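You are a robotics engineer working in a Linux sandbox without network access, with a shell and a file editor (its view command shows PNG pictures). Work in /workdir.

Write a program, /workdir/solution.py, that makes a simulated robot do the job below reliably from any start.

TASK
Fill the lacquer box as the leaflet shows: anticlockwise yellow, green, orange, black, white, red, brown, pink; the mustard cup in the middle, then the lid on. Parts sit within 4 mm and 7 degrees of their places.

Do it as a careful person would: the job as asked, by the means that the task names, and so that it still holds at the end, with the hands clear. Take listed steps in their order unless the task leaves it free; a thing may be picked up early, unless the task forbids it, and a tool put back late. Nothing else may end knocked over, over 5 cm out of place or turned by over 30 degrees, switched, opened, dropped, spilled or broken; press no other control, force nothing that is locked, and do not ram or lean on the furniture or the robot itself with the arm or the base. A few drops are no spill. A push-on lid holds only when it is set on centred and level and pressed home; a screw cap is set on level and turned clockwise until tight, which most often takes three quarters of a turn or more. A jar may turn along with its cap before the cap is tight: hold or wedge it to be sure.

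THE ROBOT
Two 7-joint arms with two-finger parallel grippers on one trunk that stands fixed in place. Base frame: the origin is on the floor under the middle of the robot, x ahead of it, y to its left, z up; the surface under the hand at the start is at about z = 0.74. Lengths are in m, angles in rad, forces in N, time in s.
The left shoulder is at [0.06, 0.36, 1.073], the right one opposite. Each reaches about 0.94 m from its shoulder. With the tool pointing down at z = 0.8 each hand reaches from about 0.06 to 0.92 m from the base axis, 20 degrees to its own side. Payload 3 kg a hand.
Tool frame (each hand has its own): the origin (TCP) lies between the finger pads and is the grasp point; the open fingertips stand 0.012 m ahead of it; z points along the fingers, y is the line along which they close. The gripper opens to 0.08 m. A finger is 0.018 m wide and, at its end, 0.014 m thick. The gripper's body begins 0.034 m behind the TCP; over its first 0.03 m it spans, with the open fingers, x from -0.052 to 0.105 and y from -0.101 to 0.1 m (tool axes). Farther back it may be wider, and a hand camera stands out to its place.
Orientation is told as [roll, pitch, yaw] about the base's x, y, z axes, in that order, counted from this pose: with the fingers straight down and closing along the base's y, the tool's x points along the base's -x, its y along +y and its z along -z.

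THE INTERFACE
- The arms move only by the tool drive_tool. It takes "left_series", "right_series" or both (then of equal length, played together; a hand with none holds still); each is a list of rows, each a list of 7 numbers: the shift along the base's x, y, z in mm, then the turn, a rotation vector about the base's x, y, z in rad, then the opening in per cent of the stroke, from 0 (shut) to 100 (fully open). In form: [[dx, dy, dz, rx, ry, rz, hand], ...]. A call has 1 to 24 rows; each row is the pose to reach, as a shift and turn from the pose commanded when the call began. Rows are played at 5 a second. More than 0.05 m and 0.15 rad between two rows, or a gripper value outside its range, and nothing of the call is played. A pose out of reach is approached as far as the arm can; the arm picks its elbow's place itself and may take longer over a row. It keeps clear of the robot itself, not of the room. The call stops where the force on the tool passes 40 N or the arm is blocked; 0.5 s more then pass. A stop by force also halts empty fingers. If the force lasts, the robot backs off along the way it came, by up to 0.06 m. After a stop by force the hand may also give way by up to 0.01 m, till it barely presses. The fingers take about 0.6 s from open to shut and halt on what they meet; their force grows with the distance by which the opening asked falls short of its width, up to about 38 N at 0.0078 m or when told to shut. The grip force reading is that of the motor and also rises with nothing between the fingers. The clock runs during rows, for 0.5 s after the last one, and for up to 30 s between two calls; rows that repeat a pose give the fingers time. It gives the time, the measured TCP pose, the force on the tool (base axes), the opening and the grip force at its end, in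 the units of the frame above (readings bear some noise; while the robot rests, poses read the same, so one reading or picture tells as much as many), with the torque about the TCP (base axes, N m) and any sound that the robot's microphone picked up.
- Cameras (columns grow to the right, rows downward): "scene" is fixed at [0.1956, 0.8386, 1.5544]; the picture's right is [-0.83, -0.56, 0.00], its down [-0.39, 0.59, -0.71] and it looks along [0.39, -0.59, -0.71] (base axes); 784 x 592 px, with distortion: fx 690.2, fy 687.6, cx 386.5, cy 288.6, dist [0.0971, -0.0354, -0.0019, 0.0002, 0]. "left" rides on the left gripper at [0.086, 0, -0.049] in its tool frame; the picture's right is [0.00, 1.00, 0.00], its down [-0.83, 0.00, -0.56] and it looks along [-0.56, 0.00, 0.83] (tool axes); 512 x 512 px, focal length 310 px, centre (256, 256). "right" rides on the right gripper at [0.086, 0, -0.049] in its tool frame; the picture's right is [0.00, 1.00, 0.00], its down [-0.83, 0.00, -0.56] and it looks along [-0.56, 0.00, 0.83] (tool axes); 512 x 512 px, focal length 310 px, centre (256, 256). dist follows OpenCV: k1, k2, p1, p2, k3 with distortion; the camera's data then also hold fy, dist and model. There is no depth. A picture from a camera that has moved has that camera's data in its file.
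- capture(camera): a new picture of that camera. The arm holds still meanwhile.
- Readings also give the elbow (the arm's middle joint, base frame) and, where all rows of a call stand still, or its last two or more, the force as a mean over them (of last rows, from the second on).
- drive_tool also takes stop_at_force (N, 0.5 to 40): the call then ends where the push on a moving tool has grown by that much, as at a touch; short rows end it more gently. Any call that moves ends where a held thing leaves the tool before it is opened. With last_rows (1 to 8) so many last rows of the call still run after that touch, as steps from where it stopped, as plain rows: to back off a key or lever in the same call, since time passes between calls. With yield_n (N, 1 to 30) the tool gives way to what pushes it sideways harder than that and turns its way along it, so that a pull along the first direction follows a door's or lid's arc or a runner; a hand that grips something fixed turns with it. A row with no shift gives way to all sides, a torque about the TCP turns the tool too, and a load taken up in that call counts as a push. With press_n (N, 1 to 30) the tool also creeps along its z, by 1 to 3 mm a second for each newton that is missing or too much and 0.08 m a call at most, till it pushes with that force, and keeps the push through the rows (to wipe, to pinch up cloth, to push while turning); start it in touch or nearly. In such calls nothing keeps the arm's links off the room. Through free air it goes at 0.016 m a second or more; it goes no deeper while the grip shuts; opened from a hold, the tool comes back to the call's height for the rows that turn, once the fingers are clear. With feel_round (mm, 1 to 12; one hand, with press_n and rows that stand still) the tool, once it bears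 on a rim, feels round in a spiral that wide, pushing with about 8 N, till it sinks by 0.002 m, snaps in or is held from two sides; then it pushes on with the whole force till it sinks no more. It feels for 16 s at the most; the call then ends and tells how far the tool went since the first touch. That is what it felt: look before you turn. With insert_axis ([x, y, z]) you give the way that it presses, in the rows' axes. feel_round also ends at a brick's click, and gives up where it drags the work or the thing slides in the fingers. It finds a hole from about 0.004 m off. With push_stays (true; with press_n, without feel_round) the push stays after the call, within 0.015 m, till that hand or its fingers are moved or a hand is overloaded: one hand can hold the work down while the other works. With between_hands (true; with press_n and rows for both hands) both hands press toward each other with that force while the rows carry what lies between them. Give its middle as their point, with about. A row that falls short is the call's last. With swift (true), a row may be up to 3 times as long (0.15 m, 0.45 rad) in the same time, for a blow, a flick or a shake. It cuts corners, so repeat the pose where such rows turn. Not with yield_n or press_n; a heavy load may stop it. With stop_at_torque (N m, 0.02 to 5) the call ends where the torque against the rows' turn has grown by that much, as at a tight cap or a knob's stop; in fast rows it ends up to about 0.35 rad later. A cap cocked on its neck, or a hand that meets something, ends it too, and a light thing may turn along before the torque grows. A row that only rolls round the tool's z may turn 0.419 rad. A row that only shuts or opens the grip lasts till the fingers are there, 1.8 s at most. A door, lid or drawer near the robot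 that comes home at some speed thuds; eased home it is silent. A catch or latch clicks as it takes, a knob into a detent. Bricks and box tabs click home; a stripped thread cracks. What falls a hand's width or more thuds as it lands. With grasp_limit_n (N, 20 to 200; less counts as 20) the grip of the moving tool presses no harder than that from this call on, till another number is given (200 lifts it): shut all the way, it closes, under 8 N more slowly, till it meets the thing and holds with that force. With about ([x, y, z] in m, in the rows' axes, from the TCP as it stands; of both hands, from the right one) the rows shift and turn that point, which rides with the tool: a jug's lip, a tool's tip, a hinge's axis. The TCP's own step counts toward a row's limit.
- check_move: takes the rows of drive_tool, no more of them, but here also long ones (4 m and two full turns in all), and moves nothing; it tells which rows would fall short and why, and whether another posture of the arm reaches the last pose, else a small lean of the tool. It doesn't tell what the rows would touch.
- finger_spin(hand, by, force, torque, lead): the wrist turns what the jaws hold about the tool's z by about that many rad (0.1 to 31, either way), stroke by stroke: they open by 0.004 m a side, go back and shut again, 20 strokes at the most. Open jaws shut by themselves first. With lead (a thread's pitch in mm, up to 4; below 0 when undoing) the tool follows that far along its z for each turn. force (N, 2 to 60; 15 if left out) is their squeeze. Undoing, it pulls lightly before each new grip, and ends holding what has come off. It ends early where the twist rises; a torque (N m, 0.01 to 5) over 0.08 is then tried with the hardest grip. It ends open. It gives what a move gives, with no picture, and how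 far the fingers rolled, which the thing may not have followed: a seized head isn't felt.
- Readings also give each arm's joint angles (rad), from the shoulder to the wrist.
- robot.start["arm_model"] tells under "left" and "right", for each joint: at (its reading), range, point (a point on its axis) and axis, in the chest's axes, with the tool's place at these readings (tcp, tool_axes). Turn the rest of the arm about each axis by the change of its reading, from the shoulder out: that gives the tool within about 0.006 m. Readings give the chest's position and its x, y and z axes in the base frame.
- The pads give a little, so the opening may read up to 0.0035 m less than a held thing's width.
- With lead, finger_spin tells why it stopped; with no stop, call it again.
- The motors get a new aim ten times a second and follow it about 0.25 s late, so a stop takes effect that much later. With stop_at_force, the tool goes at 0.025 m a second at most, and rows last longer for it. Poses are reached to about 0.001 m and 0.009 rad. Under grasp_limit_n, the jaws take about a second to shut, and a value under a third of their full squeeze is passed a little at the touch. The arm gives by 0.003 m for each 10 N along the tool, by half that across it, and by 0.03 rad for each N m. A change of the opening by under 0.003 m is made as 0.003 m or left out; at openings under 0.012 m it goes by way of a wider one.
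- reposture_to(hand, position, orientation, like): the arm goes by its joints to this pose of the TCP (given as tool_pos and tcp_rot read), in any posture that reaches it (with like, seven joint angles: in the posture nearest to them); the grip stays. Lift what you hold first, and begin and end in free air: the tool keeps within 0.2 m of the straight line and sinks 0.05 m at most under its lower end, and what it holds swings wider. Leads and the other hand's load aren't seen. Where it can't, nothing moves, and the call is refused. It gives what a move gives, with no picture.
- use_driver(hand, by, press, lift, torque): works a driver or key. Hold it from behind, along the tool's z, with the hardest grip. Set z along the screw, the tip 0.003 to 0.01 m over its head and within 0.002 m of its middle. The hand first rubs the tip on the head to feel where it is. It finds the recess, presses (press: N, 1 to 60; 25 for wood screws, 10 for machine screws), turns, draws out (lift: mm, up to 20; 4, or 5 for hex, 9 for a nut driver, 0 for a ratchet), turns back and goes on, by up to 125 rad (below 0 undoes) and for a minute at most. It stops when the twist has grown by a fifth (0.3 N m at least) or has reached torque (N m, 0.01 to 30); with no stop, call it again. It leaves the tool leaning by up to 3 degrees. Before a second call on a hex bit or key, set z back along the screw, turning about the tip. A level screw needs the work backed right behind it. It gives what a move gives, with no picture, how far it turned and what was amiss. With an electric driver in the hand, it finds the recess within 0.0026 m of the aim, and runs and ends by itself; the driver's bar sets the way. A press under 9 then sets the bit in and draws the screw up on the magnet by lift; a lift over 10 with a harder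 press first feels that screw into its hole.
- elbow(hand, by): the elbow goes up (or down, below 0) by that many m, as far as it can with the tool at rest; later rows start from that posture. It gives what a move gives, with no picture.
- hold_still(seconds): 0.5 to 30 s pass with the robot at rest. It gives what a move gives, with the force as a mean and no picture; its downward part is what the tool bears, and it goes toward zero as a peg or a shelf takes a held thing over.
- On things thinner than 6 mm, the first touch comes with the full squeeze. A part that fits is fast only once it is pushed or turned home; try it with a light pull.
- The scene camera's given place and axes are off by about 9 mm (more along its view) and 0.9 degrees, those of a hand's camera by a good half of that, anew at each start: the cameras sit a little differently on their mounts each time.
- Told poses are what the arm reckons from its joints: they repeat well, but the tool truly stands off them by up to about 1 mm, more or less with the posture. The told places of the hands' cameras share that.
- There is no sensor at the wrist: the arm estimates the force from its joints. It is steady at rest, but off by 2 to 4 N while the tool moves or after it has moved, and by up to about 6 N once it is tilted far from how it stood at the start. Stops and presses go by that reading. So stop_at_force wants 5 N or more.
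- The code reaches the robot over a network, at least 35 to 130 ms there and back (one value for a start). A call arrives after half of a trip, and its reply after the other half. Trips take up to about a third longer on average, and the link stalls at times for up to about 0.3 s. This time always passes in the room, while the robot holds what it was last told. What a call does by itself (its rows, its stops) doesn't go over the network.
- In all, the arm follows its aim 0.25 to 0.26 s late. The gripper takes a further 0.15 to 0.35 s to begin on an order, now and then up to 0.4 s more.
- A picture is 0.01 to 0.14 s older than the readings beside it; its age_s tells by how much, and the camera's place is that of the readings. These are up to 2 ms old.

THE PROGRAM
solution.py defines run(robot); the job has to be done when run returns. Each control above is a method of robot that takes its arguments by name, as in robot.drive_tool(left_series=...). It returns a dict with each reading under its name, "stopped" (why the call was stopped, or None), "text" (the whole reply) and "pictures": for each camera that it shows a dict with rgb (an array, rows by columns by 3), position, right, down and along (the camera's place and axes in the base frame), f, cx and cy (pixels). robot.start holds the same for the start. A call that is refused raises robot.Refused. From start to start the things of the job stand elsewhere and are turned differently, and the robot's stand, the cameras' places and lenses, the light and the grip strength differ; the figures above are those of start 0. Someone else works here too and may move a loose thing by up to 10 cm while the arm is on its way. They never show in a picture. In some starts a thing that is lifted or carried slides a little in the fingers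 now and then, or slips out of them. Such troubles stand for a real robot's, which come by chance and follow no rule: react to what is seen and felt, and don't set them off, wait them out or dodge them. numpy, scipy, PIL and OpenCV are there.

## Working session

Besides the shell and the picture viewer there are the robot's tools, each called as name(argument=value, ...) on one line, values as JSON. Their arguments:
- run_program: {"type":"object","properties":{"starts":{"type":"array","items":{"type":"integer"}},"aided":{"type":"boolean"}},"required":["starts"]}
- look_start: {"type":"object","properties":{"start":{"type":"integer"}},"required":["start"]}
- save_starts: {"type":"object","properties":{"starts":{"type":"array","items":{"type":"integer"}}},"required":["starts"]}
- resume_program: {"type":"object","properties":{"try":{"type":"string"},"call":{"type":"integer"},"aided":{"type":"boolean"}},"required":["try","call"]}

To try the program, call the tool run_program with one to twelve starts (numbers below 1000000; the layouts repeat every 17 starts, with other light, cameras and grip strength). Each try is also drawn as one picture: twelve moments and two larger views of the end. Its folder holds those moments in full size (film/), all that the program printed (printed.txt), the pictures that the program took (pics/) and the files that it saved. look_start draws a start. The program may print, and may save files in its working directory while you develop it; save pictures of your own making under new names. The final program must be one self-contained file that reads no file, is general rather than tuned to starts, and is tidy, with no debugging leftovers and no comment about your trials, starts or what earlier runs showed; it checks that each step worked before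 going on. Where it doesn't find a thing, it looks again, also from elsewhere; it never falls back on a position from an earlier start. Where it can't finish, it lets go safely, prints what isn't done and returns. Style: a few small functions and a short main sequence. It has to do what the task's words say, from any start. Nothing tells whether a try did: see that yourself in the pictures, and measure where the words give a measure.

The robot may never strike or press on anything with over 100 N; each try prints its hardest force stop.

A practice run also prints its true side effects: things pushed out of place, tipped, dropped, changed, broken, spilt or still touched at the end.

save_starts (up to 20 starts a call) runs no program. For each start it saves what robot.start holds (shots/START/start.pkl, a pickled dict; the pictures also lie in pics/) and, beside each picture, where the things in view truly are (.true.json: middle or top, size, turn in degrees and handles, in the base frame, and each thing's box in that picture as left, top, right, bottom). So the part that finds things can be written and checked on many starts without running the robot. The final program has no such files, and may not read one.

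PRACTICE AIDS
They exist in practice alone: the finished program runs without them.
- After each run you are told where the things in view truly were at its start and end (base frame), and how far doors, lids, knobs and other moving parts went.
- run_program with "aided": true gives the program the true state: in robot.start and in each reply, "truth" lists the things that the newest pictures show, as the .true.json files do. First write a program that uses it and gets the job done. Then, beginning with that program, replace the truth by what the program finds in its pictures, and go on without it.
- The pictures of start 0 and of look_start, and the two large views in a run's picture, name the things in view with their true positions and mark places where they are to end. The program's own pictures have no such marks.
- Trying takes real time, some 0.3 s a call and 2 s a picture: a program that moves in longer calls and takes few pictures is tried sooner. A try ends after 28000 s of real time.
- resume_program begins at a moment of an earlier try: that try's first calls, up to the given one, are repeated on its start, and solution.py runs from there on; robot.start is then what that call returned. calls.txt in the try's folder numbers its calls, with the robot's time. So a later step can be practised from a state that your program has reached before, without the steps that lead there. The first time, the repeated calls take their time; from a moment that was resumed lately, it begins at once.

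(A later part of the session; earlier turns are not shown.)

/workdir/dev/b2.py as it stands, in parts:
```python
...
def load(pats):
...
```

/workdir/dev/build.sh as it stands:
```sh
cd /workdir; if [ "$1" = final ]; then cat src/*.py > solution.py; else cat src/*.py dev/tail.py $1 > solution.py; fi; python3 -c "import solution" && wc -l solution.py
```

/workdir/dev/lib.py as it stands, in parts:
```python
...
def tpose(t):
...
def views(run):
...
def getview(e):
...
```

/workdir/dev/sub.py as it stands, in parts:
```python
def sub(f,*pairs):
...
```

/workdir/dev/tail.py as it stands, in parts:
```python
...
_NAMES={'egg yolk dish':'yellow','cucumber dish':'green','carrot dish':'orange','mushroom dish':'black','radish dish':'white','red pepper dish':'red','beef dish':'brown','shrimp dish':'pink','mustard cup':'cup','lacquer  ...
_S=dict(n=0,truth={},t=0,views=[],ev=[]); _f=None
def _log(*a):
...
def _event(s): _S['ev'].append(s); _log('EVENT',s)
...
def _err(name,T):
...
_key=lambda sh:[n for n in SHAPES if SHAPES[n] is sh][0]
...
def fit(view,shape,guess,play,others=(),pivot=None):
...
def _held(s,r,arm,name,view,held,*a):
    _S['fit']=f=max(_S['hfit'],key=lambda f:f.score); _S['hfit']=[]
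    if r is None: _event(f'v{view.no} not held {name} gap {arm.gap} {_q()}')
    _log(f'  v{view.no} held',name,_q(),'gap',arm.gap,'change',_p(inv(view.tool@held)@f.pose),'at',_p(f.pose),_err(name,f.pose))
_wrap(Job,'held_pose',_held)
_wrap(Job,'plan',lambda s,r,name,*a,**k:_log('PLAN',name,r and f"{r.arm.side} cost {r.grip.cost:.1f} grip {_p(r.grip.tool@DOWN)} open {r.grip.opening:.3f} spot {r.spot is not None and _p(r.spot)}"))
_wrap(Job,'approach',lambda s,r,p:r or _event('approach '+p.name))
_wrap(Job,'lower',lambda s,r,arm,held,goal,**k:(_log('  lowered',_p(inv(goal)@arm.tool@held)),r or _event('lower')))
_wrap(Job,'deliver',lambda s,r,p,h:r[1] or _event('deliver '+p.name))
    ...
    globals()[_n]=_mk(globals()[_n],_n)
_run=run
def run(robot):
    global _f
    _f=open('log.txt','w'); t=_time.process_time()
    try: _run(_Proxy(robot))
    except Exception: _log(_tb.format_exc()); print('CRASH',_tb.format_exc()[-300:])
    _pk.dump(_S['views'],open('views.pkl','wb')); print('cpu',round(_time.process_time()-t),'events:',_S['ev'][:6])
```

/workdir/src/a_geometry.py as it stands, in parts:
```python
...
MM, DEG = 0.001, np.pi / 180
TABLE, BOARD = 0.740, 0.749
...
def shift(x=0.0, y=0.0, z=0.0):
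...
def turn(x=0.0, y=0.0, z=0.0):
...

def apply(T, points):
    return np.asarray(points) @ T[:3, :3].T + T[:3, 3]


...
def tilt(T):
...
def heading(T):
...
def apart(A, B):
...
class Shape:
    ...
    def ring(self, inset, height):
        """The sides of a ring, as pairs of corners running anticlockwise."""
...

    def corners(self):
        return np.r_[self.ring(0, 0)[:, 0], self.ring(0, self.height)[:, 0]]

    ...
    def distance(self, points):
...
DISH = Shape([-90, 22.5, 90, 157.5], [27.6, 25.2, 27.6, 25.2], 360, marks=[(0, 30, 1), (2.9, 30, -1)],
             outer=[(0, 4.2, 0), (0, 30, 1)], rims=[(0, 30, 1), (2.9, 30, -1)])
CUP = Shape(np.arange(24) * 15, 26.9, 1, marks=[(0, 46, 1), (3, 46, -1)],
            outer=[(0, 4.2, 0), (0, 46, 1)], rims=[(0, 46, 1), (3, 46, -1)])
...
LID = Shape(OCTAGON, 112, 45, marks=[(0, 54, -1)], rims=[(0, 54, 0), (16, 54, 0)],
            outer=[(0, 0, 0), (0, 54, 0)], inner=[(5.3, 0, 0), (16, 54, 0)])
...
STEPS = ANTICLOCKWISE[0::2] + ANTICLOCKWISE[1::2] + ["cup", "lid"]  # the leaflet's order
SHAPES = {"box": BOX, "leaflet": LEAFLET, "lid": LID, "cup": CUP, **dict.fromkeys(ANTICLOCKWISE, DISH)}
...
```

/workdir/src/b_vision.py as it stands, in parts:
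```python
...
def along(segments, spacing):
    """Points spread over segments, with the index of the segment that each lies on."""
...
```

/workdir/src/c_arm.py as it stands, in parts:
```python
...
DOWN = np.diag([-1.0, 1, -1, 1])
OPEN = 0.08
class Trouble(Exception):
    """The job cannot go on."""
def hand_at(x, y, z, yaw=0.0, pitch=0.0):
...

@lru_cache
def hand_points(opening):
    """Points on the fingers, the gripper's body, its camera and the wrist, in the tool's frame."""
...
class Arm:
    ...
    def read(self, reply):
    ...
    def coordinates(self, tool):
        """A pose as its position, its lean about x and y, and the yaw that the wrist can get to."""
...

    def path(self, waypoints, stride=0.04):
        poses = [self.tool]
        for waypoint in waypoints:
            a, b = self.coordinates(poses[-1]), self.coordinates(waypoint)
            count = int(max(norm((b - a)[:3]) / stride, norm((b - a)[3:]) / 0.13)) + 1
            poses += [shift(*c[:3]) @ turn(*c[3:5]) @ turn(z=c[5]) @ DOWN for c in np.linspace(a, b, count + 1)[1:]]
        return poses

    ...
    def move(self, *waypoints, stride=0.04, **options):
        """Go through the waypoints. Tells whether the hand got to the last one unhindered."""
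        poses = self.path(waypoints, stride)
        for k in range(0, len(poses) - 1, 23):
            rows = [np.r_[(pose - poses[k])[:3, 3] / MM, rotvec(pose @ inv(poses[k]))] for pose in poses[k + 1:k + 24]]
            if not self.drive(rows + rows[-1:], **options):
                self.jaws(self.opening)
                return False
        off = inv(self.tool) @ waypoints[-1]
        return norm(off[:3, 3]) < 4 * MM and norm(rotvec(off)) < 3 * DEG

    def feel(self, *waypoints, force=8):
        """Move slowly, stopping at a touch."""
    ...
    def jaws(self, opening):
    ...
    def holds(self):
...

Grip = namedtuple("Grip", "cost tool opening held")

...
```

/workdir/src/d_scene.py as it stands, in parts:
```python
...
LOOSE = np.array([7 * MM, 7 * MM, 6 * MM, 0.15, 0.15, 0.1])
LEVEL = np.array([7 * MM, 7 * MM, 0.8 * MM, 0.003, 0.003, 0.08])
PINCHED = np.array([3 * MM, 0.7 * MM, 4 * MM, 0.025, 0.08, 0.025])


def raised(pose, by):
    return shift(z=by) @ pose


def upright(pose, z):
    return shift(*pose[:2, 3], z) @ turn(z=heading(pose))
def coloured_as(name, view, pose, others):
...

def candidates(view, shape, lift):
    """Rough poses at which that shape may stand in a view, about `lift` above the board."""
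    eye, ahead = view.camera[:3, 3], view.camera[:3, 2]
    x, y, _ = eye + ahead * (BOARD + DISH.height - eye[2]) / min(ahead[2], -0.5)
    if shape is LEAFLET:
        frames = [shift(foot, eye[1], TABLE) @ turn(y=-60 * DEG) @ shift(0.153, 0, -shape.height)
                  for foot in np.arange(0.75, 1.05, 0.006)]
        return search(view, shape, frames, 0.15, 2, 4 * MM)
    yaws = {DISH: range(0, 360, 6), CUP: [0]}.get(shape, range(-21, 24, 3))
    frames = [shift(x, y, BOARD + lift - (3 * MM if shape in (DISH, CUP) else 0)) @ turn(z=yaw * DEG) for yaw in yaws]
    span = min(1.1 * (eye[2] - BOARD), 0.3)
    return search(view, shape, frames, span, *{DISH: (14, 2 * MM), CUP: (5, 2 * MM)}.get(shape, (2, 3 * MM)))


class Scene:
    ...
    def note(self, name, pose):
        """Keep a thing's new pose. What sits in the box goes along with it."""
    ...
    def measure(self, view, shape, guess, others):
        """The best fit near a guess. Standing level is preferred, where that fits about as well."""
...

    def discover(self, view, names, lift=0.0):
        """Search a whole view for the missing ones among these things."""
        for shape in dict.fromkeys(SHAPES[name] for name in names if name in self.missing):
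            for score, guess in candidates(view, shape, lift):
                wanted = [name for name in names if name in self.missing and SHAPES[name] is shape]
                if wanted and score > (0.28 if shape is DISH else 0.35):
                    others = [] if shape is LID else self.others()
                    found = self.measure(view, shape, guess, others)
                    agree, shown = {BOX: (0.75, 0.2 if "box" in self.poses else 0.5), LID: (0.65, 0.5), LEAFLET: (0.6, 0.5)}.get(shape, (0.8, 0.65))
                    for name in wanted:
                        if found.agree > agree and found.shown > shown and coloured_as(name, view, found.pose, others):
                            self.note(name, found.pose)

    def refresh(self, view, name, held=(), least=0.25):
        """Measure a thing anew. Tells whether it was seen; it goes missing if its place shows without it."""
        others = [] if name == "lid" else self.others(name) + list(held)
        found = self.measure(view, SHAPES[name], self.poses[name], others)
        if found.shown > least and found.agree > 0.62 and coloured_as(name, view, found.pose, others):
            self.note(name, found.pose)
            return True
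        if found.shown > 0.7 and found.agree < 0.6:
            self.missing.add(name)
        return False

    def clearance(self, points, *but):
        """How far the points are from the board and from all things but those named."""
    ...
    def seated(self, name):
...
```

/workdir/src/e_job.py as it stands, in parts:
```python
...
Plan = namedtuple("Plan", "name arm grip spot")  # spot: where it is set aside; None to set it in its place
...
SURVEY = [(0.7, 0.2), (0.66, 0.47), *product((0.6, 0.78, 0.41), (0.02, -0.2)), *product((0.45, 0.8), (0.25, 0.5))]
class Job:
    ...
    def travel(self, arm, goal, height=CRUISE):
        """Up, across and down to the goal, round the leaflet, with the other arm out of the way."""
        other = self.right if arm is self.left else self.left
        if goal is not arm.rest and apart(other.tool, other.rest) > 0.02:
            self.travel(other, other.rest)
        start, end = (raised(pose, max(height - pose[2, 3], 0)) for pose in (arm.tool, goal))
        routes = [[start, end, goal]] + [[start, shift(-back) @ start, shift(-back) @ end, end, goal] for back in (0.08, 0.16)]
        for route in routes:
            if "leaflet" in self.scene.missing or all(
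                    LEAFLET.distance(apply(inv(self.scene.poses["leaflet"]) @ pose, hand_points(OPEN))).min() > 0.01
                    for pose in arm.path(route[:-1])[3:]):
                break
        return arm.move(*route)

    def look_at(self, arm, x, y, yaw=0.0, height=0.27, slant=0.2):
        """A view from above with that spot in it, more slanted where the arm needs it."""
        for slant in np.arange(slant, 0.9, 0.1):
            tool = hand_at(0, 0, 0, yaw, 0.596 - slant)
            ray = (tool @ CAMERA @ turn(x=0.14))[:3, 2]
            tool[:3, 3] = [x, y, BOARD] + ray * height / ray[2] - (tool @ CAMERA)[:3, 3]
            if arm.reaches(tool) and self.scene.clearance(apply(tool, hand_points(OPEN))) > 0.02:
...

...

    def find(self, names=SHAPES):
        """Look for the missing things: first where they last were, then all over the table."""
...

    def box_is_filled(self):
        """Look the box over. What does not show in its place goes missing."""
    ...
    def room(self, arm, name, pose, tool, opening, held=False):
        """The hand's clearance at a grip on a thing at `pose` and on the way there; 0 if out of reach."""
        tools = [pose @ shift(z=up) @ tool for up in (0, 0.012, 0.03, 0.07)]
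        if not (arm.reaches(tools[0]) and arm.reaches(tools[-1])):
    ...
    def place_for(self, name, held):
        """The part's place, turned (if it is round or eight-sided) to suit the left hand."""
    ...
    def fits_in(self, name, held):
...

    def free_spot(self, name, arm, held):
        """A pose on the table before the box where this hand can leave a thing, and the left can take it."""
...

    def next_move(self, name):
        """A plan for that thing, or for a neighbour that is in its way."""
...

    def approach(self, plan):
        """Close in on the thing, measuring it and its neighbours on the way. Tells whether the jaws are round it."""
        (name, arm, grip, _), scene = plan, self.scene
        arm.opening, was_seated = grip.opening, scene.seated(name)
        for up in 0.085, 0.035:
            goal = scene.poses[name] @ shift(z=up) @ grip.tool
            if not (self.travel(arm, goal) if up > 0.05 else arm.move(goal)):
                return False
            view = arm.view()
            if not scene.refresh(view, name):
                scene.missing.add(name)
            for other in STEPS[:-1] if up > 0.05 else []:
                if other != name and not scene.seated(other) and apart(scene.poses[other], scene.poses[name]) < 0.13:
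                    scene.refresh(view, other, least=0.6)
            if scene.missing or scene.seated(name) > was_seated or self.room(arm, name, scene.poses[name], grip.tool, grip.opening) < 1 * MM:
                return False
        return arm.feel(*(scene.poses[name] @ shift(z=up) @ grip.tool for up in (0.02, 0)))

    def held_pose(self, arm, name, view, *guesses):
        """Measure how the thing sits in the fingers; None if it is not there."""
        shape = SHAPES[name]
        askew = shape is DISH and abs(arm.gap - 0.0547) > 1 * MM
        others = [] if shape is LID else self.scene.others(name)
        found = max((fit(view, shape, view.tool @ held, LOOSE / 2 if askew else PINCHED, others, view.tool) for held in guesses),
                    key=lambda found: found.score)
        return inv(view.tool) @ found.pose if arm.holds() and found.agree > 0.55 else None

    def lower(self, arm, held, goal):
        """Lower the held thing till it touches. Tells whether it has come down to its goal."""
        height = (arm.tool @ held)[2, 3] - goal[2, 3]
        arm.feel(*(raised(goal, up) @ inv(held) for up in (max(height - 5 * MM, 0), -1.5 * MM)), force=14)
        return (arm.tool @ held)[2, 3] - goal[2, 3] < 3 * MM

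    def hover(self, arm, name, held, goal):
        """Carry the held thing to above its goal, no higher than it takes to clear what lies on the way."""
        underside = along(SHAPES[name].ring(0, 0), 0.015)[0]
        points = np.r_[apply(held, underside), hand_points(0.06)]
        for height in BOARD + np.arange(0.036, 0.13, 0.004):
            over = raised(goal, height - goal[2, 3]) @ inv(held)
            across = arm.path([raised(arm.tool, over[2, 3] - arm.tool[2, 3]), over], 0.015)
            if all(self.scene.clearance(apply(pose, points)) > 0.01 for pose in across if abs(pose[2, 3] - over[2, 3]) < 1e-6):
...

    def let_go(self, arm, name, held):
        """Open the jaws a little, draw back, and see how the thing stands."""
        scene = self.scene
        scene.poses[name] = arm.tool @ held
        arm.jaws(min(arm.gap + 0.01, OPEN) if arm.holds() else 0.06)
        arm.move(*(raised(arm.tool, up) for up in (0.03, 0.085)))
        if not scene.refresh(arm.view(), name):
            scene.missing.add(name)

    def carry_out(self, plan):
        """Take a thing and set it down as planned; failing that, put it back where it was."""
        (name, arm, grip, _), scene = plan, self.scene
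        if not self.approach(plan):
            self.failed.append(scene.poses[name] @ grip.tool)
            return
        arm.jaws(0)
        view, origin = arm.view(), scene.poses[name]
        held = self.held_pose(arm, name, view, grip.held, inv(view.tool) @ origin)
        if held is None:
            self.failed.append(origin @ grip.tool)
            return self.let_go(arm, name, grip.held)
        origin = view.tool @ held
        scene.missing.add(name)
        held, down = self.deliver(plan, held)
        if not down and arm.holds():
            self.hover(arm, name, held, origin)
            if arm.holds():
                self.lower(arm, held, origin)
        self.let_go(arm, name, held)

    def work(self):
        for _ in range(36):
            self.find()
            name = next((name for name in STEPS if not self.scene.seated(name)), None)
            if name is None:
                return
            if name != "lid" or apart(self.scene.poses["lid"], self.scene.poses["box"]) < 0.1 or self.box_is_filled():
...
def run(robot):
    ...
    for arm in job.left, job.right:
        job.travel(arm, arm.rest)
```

```bash
cd /workdir && python3 - <<'EOF'
import sys; sys.path.insert(0,'dev')
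from sub import sub
s=open('src/c_arm.py').read()
i=s.index('Grip = namedtuple')
s=s[:i]+'''# tool: the tool's pose on the thing. held: the thing's pose in the shut hand. rest: its pose on a spot, when let go.
Grip = namedtuple("Grip", "cost tool opening held rest")


@lru_cache
def grips(shape):
    """Ways to take a shape that stands about upright, plainest first."""
    if shape is DISH:
        height, openings = 30, [(72, 0), (63, 0.5), (80, 0.3)]
        yaws = [(side, off, abs(off) / 10) for side in (0, 180) for off in (0, -10, 10, -20, 20)]
        yaws += [(90, 0, 6), (270, 0, 6)]
        offsets, leans = [0, -6, 6, -12, 12], range(-42, 43, 6)
    elif shape is CUP:
        height, openings, offsets, leans = 46, [(72, 0), (63, 0.5)], [0], range(-36, 37, 6)
        yaws = [(side, 0, 0) for side in range(0, 360, 15)]
    else:
        height, openings, offsets, leans = 70, [(60, 0)], [0], [0]
        yaws = [(side, 0, 0) for side in range(0, 360, 45)]
    found = []
    for (side, off, cost), x, lean in product(yaws, offsets, leans):
        square = turn(z=side * DEG) @ shift(x * MM, 0, height * MM) @ turn(y=lean * DEG) @ DOWN
        cost += (x / 7) ** 2 + abs(lean) / 8
        found += [Grip(cost + extra, turn(z=off * DEG) @ square, opening * MM, inv(square), np.eye(4))
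                  for opening, extra in openings]
    return sorted(found, key=lambda grip: grip.cost)


@lru_cache
def righting_grips(shape):
    """Ways to take a fallen dish or cup, each leaving it as nearly upright as the table lets the hand turn it."""
    if shape is DISH:
        yaws = [(side, off, abs(off) / 15) for side in (0, 180) for off in (0, -11, 11, -22, 22)]
        yaws, offsets = yaws + [(90, 0, 3), (270, 0, 3)], range(-14, 15, 7)
    else:
        yaws, offsets = [(side, 0, 0) for side in range(0, 360, 15)], [0]
    found = []
    for (side, off, cost), x, share, lean in product(yaws, offsets, (0.3, 0.5, 0.7), [*range(-170, -49, 10), *range(50, 171, 10)]):
        frame = turn(z=side * DEG)
        square = frame @ shift(x * MM, 0, share * shape.height) @ turn(y=lean * DEG) @ DOWN
        for slope in range(max(abs(lean) - 55, 0), 100, 5):
            rest = frame @ turn(y=-np.sign(lean) * slope * DEG) @ frame.T
            rest = raised(rest, -apply(rest, shape.corners())[:, 2].min())
            if apply(rest @ square, hand_points(OPEN))[:, 2].min() > 0.011:
                cost += (x / 14) ** 2 + abs(share - 0.5) * 2 + slope / 15
                found += [Grip(cost + extra, turn(z=off * DEG) @ square, opening, inv(square), rest)
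                          for opening, extra in ((OPEN, 0), (0.066, 0.7))]
                break
    return sorted(found, key=lambda grip: grip.cost)
'''
open('src/c_arm.py','w').write(s)
sub('a_geometry.py',('''def apply(T''','''def raised(pose, by):
    return shift(z=by) @ pose


def apply(T'''),
('''    def corners(self):''','''    @lru_cache
    def corners(self):'''))
sub('c_arm.py',
('''    def path(self, waypoints, stride=0.04):
        poses = [self.tool]
''','''    def path(self, start, *waypoints, stride=0.04):
        poses = [start]
'''),
('self.path(waypoints, stride)','self.path(self.tool, *waypoints, stride=stride)'),
('''@lru_cache
def hand_points''','''def backed_off(tool, by):
    """The tool raised along the faces of its pads."""
    way = [0, 0, 1] - tool[2, 1] * tool[:3, 1]
    return shift(*by * way / norm(way)) @ tool


@lru_cache
def hand_points'''))
sub('d_scene.py',
('''def raised(pose, by):
    return shift(z=by) @ pose


''',''),
('''PINCHED = np''','''FALLEN = 45 * DEG
PINCHED = np'''),
('''def candidates(view, shape, lift):
    """Rough poses at which that shape may stand in a view, about `lift` above the board."""''','''def candidates(view, shape):
    """Rough poses at which that shape may stand in a view."""'''),
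('BOARD + lift - (3','BOARD - (3'),
('def discover(self, view, names, lift=0.0):','def discover(self, view, names):'),
('candidates(view, shape, lift):\n                wanted','candidates(view, shape):\n                wanted'),
('''    def refresh(self''','''    def discover_fallen(self, views, spot, names):
        """Search several views of a spot for a missing dish or cup, however it lies."""
        for shape in DISH, CUP:
            wanted = [name for name in names if name in self.missing and SHAPES[name] is shape]
            if not wanted:
                continue
            pose, score = any_attitude(views, shape, spot, self.others())
            if tilt(pose) > FALLEN and score > 0.52:
                self.note(wanted[0], pose)
            for view in views if tilt(pose) <= FALLEN else []:
                found = self.measure(view, shape, pose, self.others())
                for name in wanted:
                    if name in self.missing and found.agree > 0.75 and coloured_as(name, view, found.pose, self.others()):
                        self.note(name, found.pose)

    def refresh(self'''))
s=open('src/e_job.py').read()
def between(a,b,new):
    global s
    i=s.index(a); j=s.index(b,i); s=s[:i]+new+s[j:]
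between('        other = self.right if arm','        start, end =','''        if goal is not arm.rest:
            self.park(self.right if arm is self.left else self.left)
''')
s=s.replace('arm.path(route[:-1])[3:]','arm.path(arm.tool, *route[:-1])[3:]')
s=s.replace('''    def look_at(''','''    def park(self, arm):
        if apart(arm.tool, arm.rest) > 0.02 and not any(self.travel(arm, arm.rest) for _ in range(3)):
            raise Trouble(f"the {arm.side} arm is blocked")

    def look_at(''')
between('    def find(','    def box_is_filled','''    def look_for(self, names, spot, yaws):
        """Search a spot for the missing ones among these things, from as many of these sides as it takes."""
        scene, (x, y), views = self.scene, spot, []
        for yaw in yaws:
            if not scene.missing.isdisjoint(names):
                arm = self.left if y > 0.1 else self.right
                views.append(self.look_at(arm, x, y, yaw, 0.33 if y > 0.35 else 0.27, 0.5 if yaw else 0.2))
                scene.discover(views[-1], names)
        if len(views) > 1:
            scene.discover_fallen(views, spot, names)

    def find(self, names=SHAPES):
        """Look for the missing things: first where they last were, then all over the table."""
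        scene = self.scene
        lost = [scene.poses[name][:2, 3] for name in names if name in scene.missing and name in scene.poses]
        for spots, yaws in (lost, (0, 0.8, -0.8)), (SURVEY, [0]), (lost + SURVEY, (-1.4, -0.4, 0.6)):
            for spot in spots:
                self.look_for(names, spot, yaws)
        if not scene.missing.isdisjoint(names):
            raise Trouble("not found: " + ", ".join(scene.missing.intersection(names)))

''')
s=s.replace('tools = [pose @ shift(z=up) @ tool for up','tools = [backed_off(pose @ tool, up) for up')
between('    def free_spot(','    def next_move','''    def free_spot(self, name, arm, grip):
        """A pose on the table before the box where this hand can leave a thing, and the left can take it."""
        scene, tool = self.scene, inv(grip.held)
        square = [plain for plain in grips(SHAPES[name]) if plain.cost == 0]
        for spot in sorted(self.spots, key=lambda spot: apart(spot, scene.poses[name]) + apart(spot, scene.poses["box"])):
            if name == "lid" or min(other.distance(apply(inv(pose) @ spot, [0, 0, 0.02])) for other, pose in scene.others(name)) < 0.085:
                continue
            for yaw in sorted(np.arange(-180, 180, 30) * DEG, key=abs):
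                pose = spot @ turn(z=yaw - heading(grip.rest @ tool @ DOWN))
                if self.room(arm, name, pose @ grip.rest, tool, OPEN, True) > 5 * MM and any(
                        self.room(self.left, name, pose, plain.tool, plain.opening, True) > 8 * MM for plain in square):
                    return pose @ grip.rest
        return None

    def plan(self, name, aside):
        """The best way to move a thing: straight to its place if the left hand can, else to a free spot."""
        pose, best, least = self.scene.poses[name], None, np.inf
        fallen = tilt(pose) > FALLEN
        for grip, arm in product((righting_grips if fallen else grips)(SHAPES[name]), (self.left, self.right)):
            tool = pose @ grip.tool
            if grip.cost >= least:
                break
            if tilt(tool @ DOWN) > 60 * DEG or tilt(grip.rest) > max(tilt(pose) - FALLEN, FALLEN):
                continue
            room = self.room(arm, name, pose, grip.tool, grip.opening)
            cost = grip.cost + 5 * max(1 - room / 0.007, 0) + 0.1 * abs(arm.coordinates(tool)[5] - arm.coordinates(arm.tool)[5])
            cost += fallen * 3 * tilt(tool @ DOWN) + 1.5 * sum(norm(inv(tool) @ old - np.eye(4)) < 0.1 for old in self.failed)
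            if room < 1.5 * MM or cost >= least:
                continue
            if not (aside or fallen) and arm is self.left and grip.cost < 2.5 and self.fits_in(name, grip.held):
                best, least = Plan(name, arm, grip, None), cost
            elif cost + 3 < least and (spot := self.free_spot(name, arm, grip)) is not None:
                best, least = Plan(name, arm, grip, spot), cost + 3
        return best

''')
between('    def approach(','    def let_go','''    def approach(self, plan):
        """Close in on the thing, measuring it and its neighbours on the way. Tells whether the jaws are round it."""
        (name, arm, grip, _), scene = plan, self.scene
        arm.opening, was_seated = grip.opening, scene.seated(name)
        for up in 0.085, 0.035:
            goal = backed_off(scene.poses[name] @ grip.tool, up)
            if not (self.travel(arm, goal) if up > 0.05 else arm.move(goal)):
                return False
            view = arm.view()
            if tilt(scene.poses[name]) <= FALLEN and not scene.refresh(view, name):
                scene.missing.add(name)
            for other in STEPS[:-1] if up > 0.05 else []:
                if other != name and not scene.seated(other) and apart(scene.poses[other], scene.poses[name]) < 0.13:
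                    scene.refresh(view, other, least=0.6)
            if scene.missing or scene.seated(name) > was_seated or self.room(arm, name, scene.poses[name], grip.tool, grip.opening) < 1 * MM:
                return False
        return arm.feel(*(backed_off(scene.poses[name] @ grip.tool, up) for up in (0.02, 0)))

    def held_pose(self, arm, name, view, *guesses):
        """Measure how the thing sits in the fingers, if they are at its top; None if it is not there."""
        shape = SHAPES[name]
        if not arm.holds():
            return None
        if tilt(DOWN @ guesses[0]) > FALLEN:
            return guesses[0]
        askew = shape is DISH and abs(arm.gap - 0.0547) > 1 * MM
        others = [] if shape is LID else self.scene.others(name)
        found = max((fit(view, shape, view.tool @ held, LOOSE / 2 if askew else PINCHED, others, view.tool) for held in guesses),
                    key=lambda found: found.score)
        return inv(view.tool) @ found.pose if found.agree > 0.55 else None

    def lower(self, arm, held, goal):
        """Lower the held thing till it touches. Gives the height over its goal at which it does."""
        height = (arm.tool @ held)[2, 3] - goal[2, 3]
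        arm.feel(*(raised(goal, up) @ inv(held) for up in (max(height - 5 * MM, 0), -1.5 * MM)), force=14)
        return (arm.tool @ held)[2, 3] - goal[2, 3]

    def hover(self, arm, name, held, goal):
        """Carry the held thing to above its goal, no higher than it takes to clear what lies on the way."""
        shape = SHAPES[name]
        rings = along(np.r_[shape.ring(0, 0), shape.ring(0, shape.height)], 0.015)[0]
        points = np.r_[apply(held, rings), hand_points(0.06)]
        for lift in np.arange(0.03, 0.13, 0.004):
            end = raised(goal, lift) @ inv(held)
            across = arm.path(raised(arm.tool, end[2, 3] - arm.tool[2, 3]), end, stride=0.015)
            if all(self.scene.clearance(apply(pose, points)) > 0.01 for pose in across):
                break
        return self.travel(arm, end, end[2, 3])

    def box_shows(self, view, name, held, closely):
        """Measure the box anew, and if in doubt what sits in it. Tells whether all is where it should be."""
        scene, hiding = self.scene, [] if name == "lid" else [(SHAPES[name], view.tool @ held)]
        parts = [part for part in STEPS if scene.seated(part)]
        seen = [scene.refresh(view, "box", hiding, 0.1)]
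        if closely or not seen[0]:
            seen += [scene.refresh(view, part, hiding, 0.4) for part in parts]
        if not any(seen):
            scene.missing.add("box")
        return "box" not in scene.missing and all(scene.seated(part) for part in parts)

    def deliver(self, plan, held):
        """Bring the held thing over its goal and lower it there. Gives its pose in the hand, and whether it is down."""
        (name, arm, _, spot), blocked = plan, False
        for _ in range(4):
            arrived = self.hover(arm, name, held, self.place_for(name, held) if spot is None else spot)
            view = arm.view()
            if (measured := self.held_pose(arm, name, view, held)) is None:
                break
            held = measured
            if not arrived:
                continue
            if spot is not None:
                blocked = self.lower(arm, held, spot) > 12 * MM
            elif self.box_shows(view, name, held, closely=blocked):
                blocked = self.lower(arm, held, self.place_for(name, held)) > 3 * MM
            else:
                break
            if not blocked:
                return held, True
        return held, False

''')
between('    def let_go(','    def work','''    def let_go(self, arm, name, held):
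        """Open the jaws (only a little round a thing that stands level), draw back, and see how it stands."""
        scene, pose = self.scene, arm.tool @ held
        scene.poses[name] = pose
        arm.jaws(OPEN if tilt(pose) > 10 * DEG else min(arm.gap + 0.01, OPEN) if arm.holds() else 0.06)
        arm.move(*(backed_off(arm.tool, up) for up in (0.03, 0.085)))
        if not scene.refresh(arm.view(), name):
            scene.missing.add(name)

    def carry_out(self, plan):
        """Take a thing and set it down as planned; failing that, put it back where it was."""
        (name, arm, grip, _), scene = plan, self.scene
        tried = scene.poses[name] @ grip.tool
        if not self.approach(plan):
            return self.failed.append(tried)
        arm.jaws(0)
        view = arm.view()
        held = self.held_pose(arm, name, view, grip.held, inv(view.tool) @ scene.poses[name])
        if held is None:
            self.failed.append(tried)
            return self.let_go(arm, name, grip.held)
        origin = view.tool @ held
        scene.missing.add(name)
        held, down = self.deliver(plan, held)
        if not down and arm.holds():
            self.failed.append(tried)
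            self.hover(arm, name, held, origin)
            if arm.holds():
                self.lower(arm, held, origin)
        slipped = not (down or arm.holds())
        self.let_go(arm, name, held)
        if slipped and name in scene.missing:  # it fell a little way back from where the hand stopped
            back = (origin - scene.poses[name])[:2, 3]
            scene.poses[name] = shift(*back * min(1, 0.07 / (norm(back) + MM))) @ scene.poses[name]

''')
s=s.replace('''        job.travel(arm, arm.rest)''','''        job.travel(arm, arm.rest)''')
open('src/e_job.py','w').write(s)
sub('d_scene.py',('''        others = [] if name == "lid" else self.others(name) + list(held)
''','''        if tilt(self.poses[name]) > FALLEN and name != "leaflet":
            return False
        others = [] if name == "lid" else self.others(name) + list(held)
'''))
s=open('dev/tail.py').read()
s=s.replace("r or _event('lower')","r<3e-3 or _event('lower')")
s=s.replace("""    _S['fit']=f=max(_S['hfit'],key=lambda f:f.score); _S['hfit']=[]
""","""    if not _S['hfit']: return _log('  held',name,r is not None,'gap',arm.gap) if r is not None else _event(f'slip {name}')
    _S['fit']=f=max(_S['hfit'],key=lambda f:f.score); _S['hfit']=[]
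""")
s=s.replace("_run=run\n","""_oldany=any_attitude
def any_attitude(views,shape,spot,others):
    r=_oldany(views,shape,spot,others); _log(' ANY',[v.no for v in views],np.round(spot,3),round(r[1],2),_p(r[0]),[(n,_err(n,r[0])) for n,t in _S['truth'].items() if SHAPES[n] is shape and norm(np.array(t['centre'])-r[0][:3,3])<0.04],[(n,t['centre'],t['tilt']) for n,t in _S['truth'].items() if SHAPES[n] is shape and t.get('tilt',0)>25])
    _S['views'][views[-1].no]['any']=([v.no for v in views],_key(shape),spot,[(_key(a),b) for a,b in others],r); return r
_run=run
""")
s=s.replace("spot {r.spot is not None and _p(r.spot)}","hand {_p(s.scene.poses[name]@r.grip.tool@DOWN)} spot {r.spot is not None and _p(r.spot)}")
s=s.replace("print('cpu',round(_time.process_time()-t),'events:',_S['ev'][:6])","print('cpu',round(_time.process_time()-t),'events:',_S['ev'][:8])")
open('dev/tail.py','w').write(s)
EOF
cat > dev/t11.py <<'EOF'
exec(open('dev/lib.py').read())
t0=time.time(); G=righting_grips(DISH); print(len(G),time.time()-t0); t0=time.time(); print(len(righting_grips(CUP)),time.time()-t0)
def _p(T): return f"({T[0,3]*1e3:.1f},{T[1,3]*1e3:.1f},{T[2,3]*1e3:.1f} y{heading(T)/DEG:.1f} t{tilt(T)/DEG:.1f})"
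cases=[('runs/010_start7','white',slice(-4,-1)),('runs/010_start12','red',slice(-4,-1)),('runs/010_start14','white',slice(-4,-1)),('runs/010_start13','orange',slice(-4,-1)),('runs/008_start1','black',slice(53,56))]
class R: start=pickle.load(open('shots/0/start.pkl','rb'))
for d,name,sl in cases:
    Vs=views(d); E=Vs[sl]; vs=[getview(e) for e in E]
    T={}
    for e in Vs[:sl.stop]: T.update(e['truth'])
    job=Job(R); sc=job.scene
    sc.poses={n:tpose(t) for n,t in T.items()}; sc.poses['box']=sc.poses['box']@turn(z=np.pi/2); sc.poses['leaflet']=max([f for e in Vs for f in e['fits'] if f[0]=='leaflet'],key=lambda f:f[4][1])[4][0]; sc.missing={name}
    x=sc.poses['box'][0,3]; job.spots=[shift(x - back, side, TABLE) for back in (0.26, 0.31) for side in np.arange(-0.12, 0.4, 0.04)]
    sc.discover_fallen(vs,T[name]['centre'][:2],SHAPES); t0=time.time()
    p=job.next_move(name); g=p.grip
    print(d,p.name,p.arm.side,f'cost {g.cost:.1f} grip',_p(g.tool@DOWN),'hand',_p(sc.poses[p.name]@g.tool@DOWN),'open',g.opening,'room',round(job.room(p.arm,p.name,sc.poses[p.name],g.tool,g.opening)*1e3,1),'spot',_p(p.spot),'hand',_p(p.spot@inv(g.held)@DOWN),round(time.time()-t0,1))
EOF
python3 dev/t11.py
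```

```text
6448 0.5373783111572266
2592 0.19271111488342285
runs/010_start7 white left cost 2.3 grip (14.0,0.0,15.0 y0.0 t70.0) hand (566.6,13.2,786.7 y51.6 t30.0) open 0.08 room 6.1 spot (395.0,80.0,753.2 y0.0 t20.0) hand (403.0,80.0,772.1 y0.0 t50.0) 2.7
runs/010_start12 red left cost 4.5 grip (13.0,-5.2,21.0 y-22.0 t80.0) hand (723.9,84.0,787.4 y72.8 t11.5) open 0.08 room 6.1 spot (445.0,160.0,756.4 y0.0 t25.0) hand (448.8,160.0,781.3 y0.0 t55.0) 3.2
runs/010_start14 white left cost 5.0 grip (0.0,7.0,21.0 y90.0 t70.0) hand (714.8,89.3,804.1 y-164.6 t16.4) open 0.08 room 7.3 spot (395.0,120.0,749.4 y-90.0 t20.0) hand (394.4,120.0,771.6 y-0.0 t50.0) 0.5
runs/010_start13 orange left cost 4.8 grip (13.0,-5.2,15.0 y-22.0 t90.0) hand (570.2,102.9,786.9 y-111.1 t0.5) open 0.08 room 6.0 spot (395.0,120.0,762.2 y0.0 t35.0) hand (397.9,120.0,782.5 y0.0 t55.0) 1.9
runs/008_start1 black left cost 7.0 grip (7.0,-0.0,9.0 y180.0 t130.0) hand (546.6,88.6,768.8 y-172.5 t49.7) open 0.08 room 6.1 spot (445.0,120.0,781.2 y-180.0 t95.0) hand (454.6,120.0,787.4 y-0.0 t35.0) 3.0
```

```bash
cd /workdir && cat > dev/drop.py <<'EOF'

# ======================= DEV: deliberate drops, to test recovery
_D=dict(on=None,P=0.6,TOSS=0.6,n=0,out=[],rng=None,per={})
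_oldhover=Job.hover
def _hover(s,arm,name,held,goal):
    if _D['rng'] is None: _D['rng']=np.random.default_rng(int(abs(arm.robot.start['left_tool_pos'][0])*1e4)+_SEED)
    R=_D['rng']; _D['did']=False
    go=R.random()<(0.9 if name=='cup' else _D['P']) and _D['per'].get(name,0)<(2 if name=='cup' else 1) and tilt(DOWN@held)<FALLEN
    if go and name!='lid' and R.random()<_D['TOSS']:
        a=R.uniform(130,300)*DEG if arm is s.left else R.uniform(230,290)*DEG; rad=R.uniform(.095,.125) if R.random()<.75 else R.uniform(0,.09)
        x,y=s.scene.poses['box'][:2,3]+rad*np.array([np.cos(a),np.sin(a)])
        T=hand_at(x,y,BOARD+SHAPES[name].height+R.uniform(.065,.08),R.uniform(-1.2,.6),R.uniform(0,.5))
        s.travel(arm,T,T[2,3]); arm.jaws(OPEN); arm.jaws(0); r=False; _D['did']=True
    else:
        _D['on']=name if go else None
        r=_oldhover(s,arm,name,held,goal); _D['on']=None
    _log('  hover z',round(((arm.tool@held)[2,3]-BOARD)*1e3))
    if _D['did']:
        _D['n']+=1; _D['per'][name]=_D['per'].get(name,0)+1
        t={_NAMES.get(t['name']):t for t in arm.robot.r.capture(camera=arm.side).get('truth') or []}.get(name) or {_NAMES.get(t['name']):t for t in arm.robot.r.capture(camera='scene').get('truth') or []}.get(name)
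        _log('DROP',name,t and (t['centre'],t['yaw'],t.get('tilt')),'from box',t and ((np.array(t['centre'][:2])-s.scene.poses['box'][:2,3])*1e3).round())
        _D['out'].append((name,t and t.get('tilt',0)))
    return r
Job.hover=_hover
_olddrive=Arm.drive
def _drive(s,rows,**o):
    if _D['on'] and len(rows)>3 and s.holds() and not _D['did']:
        k=_D['rng'].integers(1,len(rows)-1); _D['did']=True
        R=[[*map(float,r),0 if i<k else (s.gap+0.008)/OPEN*100] for i,r in enumerate(rows[:k+3])]
        R+=R[-1:]*(k+3-len(R))
        s.robot.drive_tool(**{s.side+'_series':R[:24]}); _D['on']=None; return False
    return _olddrive(s,rows,**o)
Arm.drive=_drive
_run2=run
def run(robot):
    _run2(robot); print('drops',_D['out'])
_SEED=0
EOF
sh dev/build.sh dev/drop.py
```

```text
1203 solution.py
```

run_program(starts=[15,16,7], aided=true)

```text
start 15: the program ran to its end; ended at 1323 s after 686 calls; force stops 0; side effects: none; picture: runs/011_start15/film.png
truly, at the start (base frame, m): egg yolk dish middle [0.705, 0.003, 0.764], turned 0.0 degrees; cucumber dish middle [0.822, -0.084, 0.764], turned 0.0 degrees; carrot dish middle [0.588, 0.003, 0.764], turned 0.0 degrees; mushroom dish middle [0.822, 0.09, 0.764], turned 0.0 degrees; radish dish middle [0.451, 0.084, 0.755], turned -152.0 degrees; red pepper dish middle [0.714, -0.15, 0.763], turned -66.0 degrees; beef dish middle [0.588, -0.084, 0.764], turned 0.0 degrees; shrimp dish middle [0.822, 0.003, 0.764], turned 0.0 degrees; mustard cup middle [0.681, 0.087, 0.772], turned 65.0 degrees; lacquer lid middle [0.705, 0.54, 0.788], turned -90.0 degrees; lacquer box middle [0.705, 0.275, 0.761], turned -90.0 degrees; beige platter board middle [0.705, 0.265, 0.744], turned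 -90.0 degrees
truly, at the end (base frame, m): egg yolk dish middle [0.633, 0.274, 0.774], turned -90.0 degrees; cucumber dish middle [0.822, -0.084, 0.764], turned 0.0 degrees; carrot dish middle [0.762, 0.112, 0.777], turned 23.0 degrees; mushroom dish middle [0.444, 0.24, 0.755], turned -179.0 degrees; radish dish middle [0.451, 0.084, 0.755], turned -152.0 degrees; red pepper dish middle [0.714, -0.15, 0.763], turned -66.0 degrees; beef dish middle [0.588, -0.084, 0.764], turned 0.0 degrees; shrimp dish middle [0.669, 0.123, 0.764], turned 40.0 degrees; mustard cup middle [0.446, -0.082, 0.763], turned 62.0 degrees; lacquer lid middle [0.705, 0.54, 0.788], turned -90.0 degrees; lacquer box middle [0.705, 0.275, 0.761], turned -90.0 degrees; beige platter board middle [0.705, 0.265, 0.744], turned -90.0 degrees
truly, parts that move: hall end sliding door slides from 660 (shut) to 0 (open) mm: 0 at the start, 0 to 0 on the way, 0 at the end
too many attempts; not in place: orange, white, brown, green, black, red, pink, cup, lid
cpu 399 events: ['slip yellow', 'deliver yellow', 'slip orange', 'deliver orange', 'slip orange', 'deliver orange', 'slip orange', 'deliver orange']
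drops [('yellow', 26), ('orange', 90), ('black', 0), ('pink', 0)]

start 16: the program ran to its end; ended at 913 s after 525 calls; force stops 0; side effects: none; picture: runs/011_start16/film.png
truly, at the start (base frame, m): egg yolk dish middle [0.705, -0.047, 0.764], turned 0.0 degrees; cucumber dish middle [0.822, -0.134, 0.764], turned 0.0 degrees; carrot dish middle [0.453, -0.026, 0.755], turned -5.0 degrees; mushroom dish middle [0.822, 0.04, 0.764], turned 0.0 degrees; radish dish middle [0.571, 0.054, 0.764], turned 107.0 degrees; red pepper dish middle [0.705, -0.167, 0.764], turned -75.0 degrees; beef dish middle [0.502, -0.143, 0.755], turned 96.0 degrees; shrimp dish middle [0.822, -0.047, 0.764], turned 0.0 degrees; mustard cup middle [0.731, 0.023, 0.772], turned 0.0 degrees; lacquer lid middle [0.618, 0.478, 0.788], turned 175.0 degrees; lacquer box middle [0.705, 0.225, 0.761], turned -90.0 degrees; beige platter board middle [0.705, 0.215, 0.744], turned -90.0 degrees
truly, at the end (base frame, m): egg yolk dish middle [0.633, 0.224, 0.774], turned -90.0 degrees; cucumber dish middle [0.654, 0.174, 0.774], turned -45.0 degrees; carrot dish middle [0.446, 0.2, 0.755], turned 0.0 degrees; mushroom dish middle [0.757, 0.174, 0.774], turned 45.0 degrees; radish dish middle [0.778, 0.224, 0.774], turned 90.0 degrees; red pepper dish middle [0.647, 0.052, 0.764], turned -10.0 degrees; beef dish middle [0.705, 0.297, 0.774], turned 180.0 degrees; shrimp dish middle [0.822, -0.047, 0.764], turned 0.0 degrees; mustard cup middle [0.564, 0.176, 0.772], turned 18.0 degrees; lacquer lid middle [0.618, 0.478, 0.788], turned 175.0 degrees; lacquer box middle [0.705, 0.225, 0.761], turned -90.0 degrees; beige platter board middle [0.705, 0.215,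 0.744], turned -90.0 degrees
truly, parts that move: hall end sliding door slides from 660 (shut) to 0 (open) mm: 0 at the start, 0 to 0 on the way, 0 at the end; inner hall end sliding door slides from 660 (shut) to 0 (open) mm: 0 at the start, 0 to 0 on the way, 0 at the end
too many attempts; not in place: orange, red, pink, cup, lid
cpu 144 events: ['approach yellow', 'slip green', 'deliver green', 'approach green', 'slip red', 'deliver red', 'slip cup', 'deliver cup']
drops [('green', 0), ('red', 180), ('cup', 0), ('orange', 90)]

start 7: the program ran to its end; ended at 1226 s after 645 calls; force stops 0; side effects: none; picture: runs/011_start7/film.png
truly, at the start (base frame, m): egg yolk dish middle [0.668, -0.161, 0.764], turned 88.0 degrees; cucumber dish middle [0.751, -0.266, 0.764], turned 125.0 degrees; carrot dish middle [0.538, -0.147, 0.764], turned 0.0 degrees; mushroom dish middle [0.772, -0.06, 0.764], turned 0.0 degrees; radish dish middle [0.488, -0.043, 0.764], turned 61.0 degrees; red pepper dish middle [0.662, -0.267, 0.764], turned 85.0 degrees; beef dish middle [0.538, -0.234, 0.764], turned 0.0 degrees; shrimp dish middle [0.772, -0.147, 0.764], turned 0.0 degrees; mustard cup middle [0.627, -0.062, 0.772], turned -27.0 degrees; lacquer lid middle [0.655, 0.39, 0.788], turned -90.0 degrees; lacquer box middle [0.655, 0.125, 0.761], turned -90.0 degrees; beige platter board middle [0.655, 0.115, 0.744], turned -90.0 degrees; platter leaflet middle [0.928, 0.115, 0.873], turned -90.0 degrees
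truly, at the end (base frame, m): egg yolk dish middle [0.583, 0.125, 0.774], turned -90.0 degrees; cucumber dish middle [0.751, -0.266, 0.764], turned 125.0 degrees; carrot dish middle [0.654, 0.052, 0.774], turned 0.0 degrees; mushroom dish middle [0.772, -0.06, 0.764], turned 0.0 degrees; radish dish middle [0.728, 0.124, 0.774], turned 90.0 degrees; red pepper dish middle [0.662, -0.267, 0.764], turned 85.0 degrees; beef dish middle [0.455, 0.095, 0.76], turned 54.0 degrees; shrimp dish middle [0.772, -0.147, 0.764], turned 0.0 degrees; mustard cup middle [0.627, -0.064, 0.772], turned -26.0 degrees; lacquer lid middle [0.655, 0.39, 0.788], turned -90.0 degrees; blue shorts middle [0.62, 0.641, 0.777], its own corners (two of the hem, then the upper outer ends) [[0.609, 0.596, 0.745], [0.739, 0.605, 0.745], [0.738, 0.709, 0.75], [0.59, 0.735, 0.746]], the middle of its top edge [0.695, 0.662, 0.745], 18% lying open; washing basket middle [0.64, 0.648, 0.78], turned 0.0 degrees
truly, parts that move: hall end sliding door slides from 660 (shut) to 0 (open) mm: 0 at the start, 0 to 0 on the way, 0 at the end
too many attempts; not in place: brown, green, black, red, pink, cup, lid
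cpu 249 events: ['slip white', 'deliver white', 'slip brown', 'deliver brown', 'slip yellow', 'deliver yellow', 'slip yellow', 'deliver yellow']
drops [('white', 18), ('brown', 169), ('yellow', 90)]
```

```bash
cd /workdir; f() { grep -v "refresh.*True\|discover\|hover z\|force on the tool changed\|lowered" $1 | cut -c1-230; }; f runs/011_start15/log.txt | sed -n '14,75p'
```

```text
[28 57s]       found green (820.6,-84.7,749.9 y-0.0 t0.1) err(-1.4,-0.7,0.9 y-0.0 t0)
[36 82s]       found white (451.9,82.9,739.5 y-152.4 t0.1) err(0.9,-1.1,-0.5 y-0.4 t0)
[36 82s] PLAN yellow left cost 1.0 grip (0.0,0.0,30.0 y-10.0 t0.0) open 0.072 hand (705.3,1.9,778.4 y-10.1 t0.2) spot False
[39 91s]   v15 refresh orange False q1.00 s0.99 v0.36 (588.9,0.7,738.3 y-0.1 t2.0) err(1.0,-2.8,-10.7 y-0.1 t0) 
[44 100s]   v17 held yellow q0.94 s0.84 v0.74 gap 0.0585 change (-0.8,-0.1,0.2 y9.7 t0.4) at (704.8,2.1,748.5 y-0.4 t0.2) err(-0.2,0.1,-0.5 y-0.4 t0)
[46 106s]   move left False {} off (20.1,8.5,0.2 y6.7 t0.1) F [1.4, 0.0, -0.1]
[46 106s] DROP yellow ([0.654, 0.212, 0.787], -73.0, 26) from box [-51. -63.]
[47 106s] EVENT slip yellow
[47 106s] EVENT deliver yellow
[50 110s] END yellow seated False (41.4,17.5,36.9 y13.4 t18.2)
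[50 110s] PLAN yellow left cost 0.0 grip (0.0,0.0,30.0 y0.0 t0.0) open 0.072 hand (654.5,241.5,824.5 y-76.6 t18.2) spot False
[57 121s]   v22 held yellow q0.95 s0.76 v0.59 gap 0.0547 change (0.0,0.1,-0.2 y-0.0 t0.2) at (653.8,205.4,773.1 y-74.5 t26.3) err(-0.1,0.0,-0.4 y-1.5 t26)
[59 123s]   v23 held yellow q0.95 s0.77 v0.69 gap 0.0547 change (0.1,0.0,-0.1 y0.1 t0.1) at (632.6,275.1,793.2 y-89.6 t0.1) err(-0.4,0.1,-0.8 y0.4 t0)
[63 130s] END yellow seated True (0.1,0.1,0.5 y-0.2 t0.1)
[63 130s] PLAN orange left cost 0.0 grip (0.0,0.0,30.0 y0.0 t0.0) open 0.072 hand (588.4,2.2,778.4 y-0.2 t0.0) spot False
[65 134s]   v25 refresh cup False q0.94 s0.74 v0.52 (680.6,86.7,748.8 y4.1 t0.1) err(-0.4,-0.3,-0.2 y0.0 t0) 
[70 142s]   v27 held orange q0.91 s0.69 v0.69 gap 0.0547 change (-0.5,-0.0,0.1 y0.2 t0.3) at (587.9,2.1,748.6 y0.0 t0.3) err(-0.2,-0.9,-0.4 y0.0 t0)
[73 149s] DROP orange ([0.751, 0.127, 0.777], 28.0, 90) from box [  46. -147.]
[74 149s] EVENT slip orange
[74 149s] EVENT deliver orange
[77 153s]   v29 refresh orange False q0.50 s0.29 v0.57 (746.2,171.1,740.0 y27.9 t0.0) err(-4.8,44.1,-22.0 y-0.1 t90) MISSING
[77 153s] END orange seated False (-14.9,-90.3,70.0 y28.8 t19.0)
[83 167s]  ANY [30, 31, 32] [0.691 0.111] 0.67 (743.1,140.8,777.1 y30.7 t90.3) [('orange', 'err(-0.4,0.8,-0.0 y2.7 t90)')] [('orange', [0.751, 0.127, 0.777], 90)]
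[83 167s] PLAN orange left cost 7.8 grip (0.0,14.0,21.0 y-90.0 t70.0) open 0.066 hand (753.4,122.4,791.0 y-60.1 t20.3) spot (445.3,240.0,757.7 y120.0 t40.0)
[85 178s]   v33 refresh cup False q1.00 s0.89 v1.00 (681.0,86.7,748.5 y6.2 t0.2) err(0.0,-0.2,-0.5 y0.0 t0) 
[90 185s]   held orange True gap 0.051
[91 188s]   call left ['stopped in row 3 (left hand): the held thing left the tool; the commanded pose is now the measured one'] F [1.1, 0.2, -0.5]
[92 189s]   move left False {} off (172.8,-251.9,-103.6 y-93.8 t34.0) F [1.2, 0.3, -0.4]
[93 189s] EVENT slip orange
[93 189s] EVENT deliver orange
[96 193s]   v37 refresh orange False q1.00 s0.89 v1.00 (681.0,86.7,748.5 y6.2 t0.2) err(-76.0,-37.3,-13.5 y-20.8 t90) MISSING
[96 193s] END orange seated False (38.3,-61.1,76.8 y33.4 t89.9)
[102 207s]  ANY [38, 39, 40] [0.744 0.141] 0.67 (749.6,137.2,775.4 y26.7 t89.4) [('orange', 'err(-0.6,-0.1,-1.4 y-0.3 t90)')] [('orange', [0.757, 0.124, 0.777], 90)]
[102 207s] PLAN orange left cost 7.4 grip (0.0,14.0,15.0 y-90.0 t70.0) open 0.066 hand (756.5,124.1,789.6 y-62.9 t19.4) spot (445.3,240.0,757.7 y120.0 t40.0)
[104 218s]   v41 refresh cup False q1.00 s0.89 v1.00 (681.0,86.8,748.5 y4.7 t0.2) err(0.1,-0.1,-0.5 y-0.0 t0) 
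[109 226s]   held orange True gap 0.0527
[110 227s]   call left ['stopped in row 3 (left hand): the held thing left the tool; the commanded pose is now the measured one'] F [1.3, 0.0, 0.0]
[111 228s]   move left False {} off (180.0,-251.7,-106.8 y-96.4 t34.2) F [1.1, 0.1, 0.0]
[112 228s] EVENT slip orange
[112 228s] EVENT deliver orange
[115 232s]   v45 refresh orange False q1.00 s0.89 v1.00 (681.0,86.8,748.5 y4.7 t0.2) err(-76.9,-36.1,-13.5 y-21.3 t90) MISSING
[115 232s] END orange seated False (44.9,-64.9,76.8 y29.3 t89.2)
[121 246s]  ANY [46, 47, 48] [0.75  0.137] 0.65 (751.3,136.3,776.4 y25.1 t89.4) [('orange', 'err(-0.3,-0.2,-0.5 y-0.9 t90)')] [('orange', [0.758, 0.123, 0.777], 90)]
[121 246s] PLAN orange left cost 7.4 grip (0.0,14.0,15.0 y-90.0 t70.0) open 0.066 hand (757.7,122.9,790.5 y-64.6 t19.4) spot (445.3,240.0,757.7 y120.0 t40.0)
[123 257s]   v49 refresh cup False q1.00 s0.90 v1.00 (681.1,86.8,748.9 y3.7 t0.2) err(0.1,-0.2,-0.1 y0.0 t0) 
[128 264s]   held orange True gap 0.0513
[129 266s]   call left ['stopped in row 3 (left hand): the held thing left the tool; the commanded pose is now the measured one'] F [2.0, 0.6, -0.1]
[130 267s]   move left False {} off (182.0,-257.0,-109.9 y-99.5 t34.0) F [1.7, 0.1, -0.6]
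[131 267s] EVENT slip orange
[131 267s] EVENT deliver orange
[134 271s]   v53 refresh orange False q1.00 s0.90 v1.00 (681.1,86.8,748.9 y3.7 t0.2) err(-76.9,-35.2,-13.1 y-22.3 t90) MISSING
[134 271s] END orange seated False (46.2,-65.8,75.1 y25.4 t89.0)
[140 284s]  ANY [54, 55, 56] [0.752 0.136] 0.66 (751.5,134.9,776.1 y24.1 t90.0) [('orange', 'err(-0.2,-0.7,-0.9 y-1.9 t90)')] [('orange', [0.758, 0.122, 0.777], 90)]
[140 284s] PLAN orange left cost 7.4 grip (0.0,14.0,15.0 y-90.0 t70.0) open 0.066 hand (758.0,121.4,790.1 y-65.3 t20.0) spot (445.3,240.0,757.7 y120.0 t40.0)
[142 295s]   v57 refresh cup False q1.00 s0.89 v1.00 (681.2,86.8,748.8 y3.1 t0.2) err(0.2,-0.2,-0.2 y0.0 t0) 
[147 302s]   held orange True gap 0.0513
[148 303s]   call left ['stopped in row 3 (left hand): the held thing left the tool; the commanded pose is now the measured one'] F [1.7, 0.4, -0.4]
[149 305s]   move left False {} off (181.1,-258.8,-110.5 y-100.4 t34.4) F [1.5, 0.9, -1.0]
[150 305s] EVENT slip orange
[150 305s] EVENT deliver orange
[153 308s]   v61 refresh orange False q1.00 s0.89 v1.00 (681.2,86.8,748.8 y3.1 t0.2) err(-78.8,-33.2,-13.2 y-20.9 t90) MISSING
[153 308s] END orange seated False (46.5,-67.1,74.5 y24.8 t90.3)
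```

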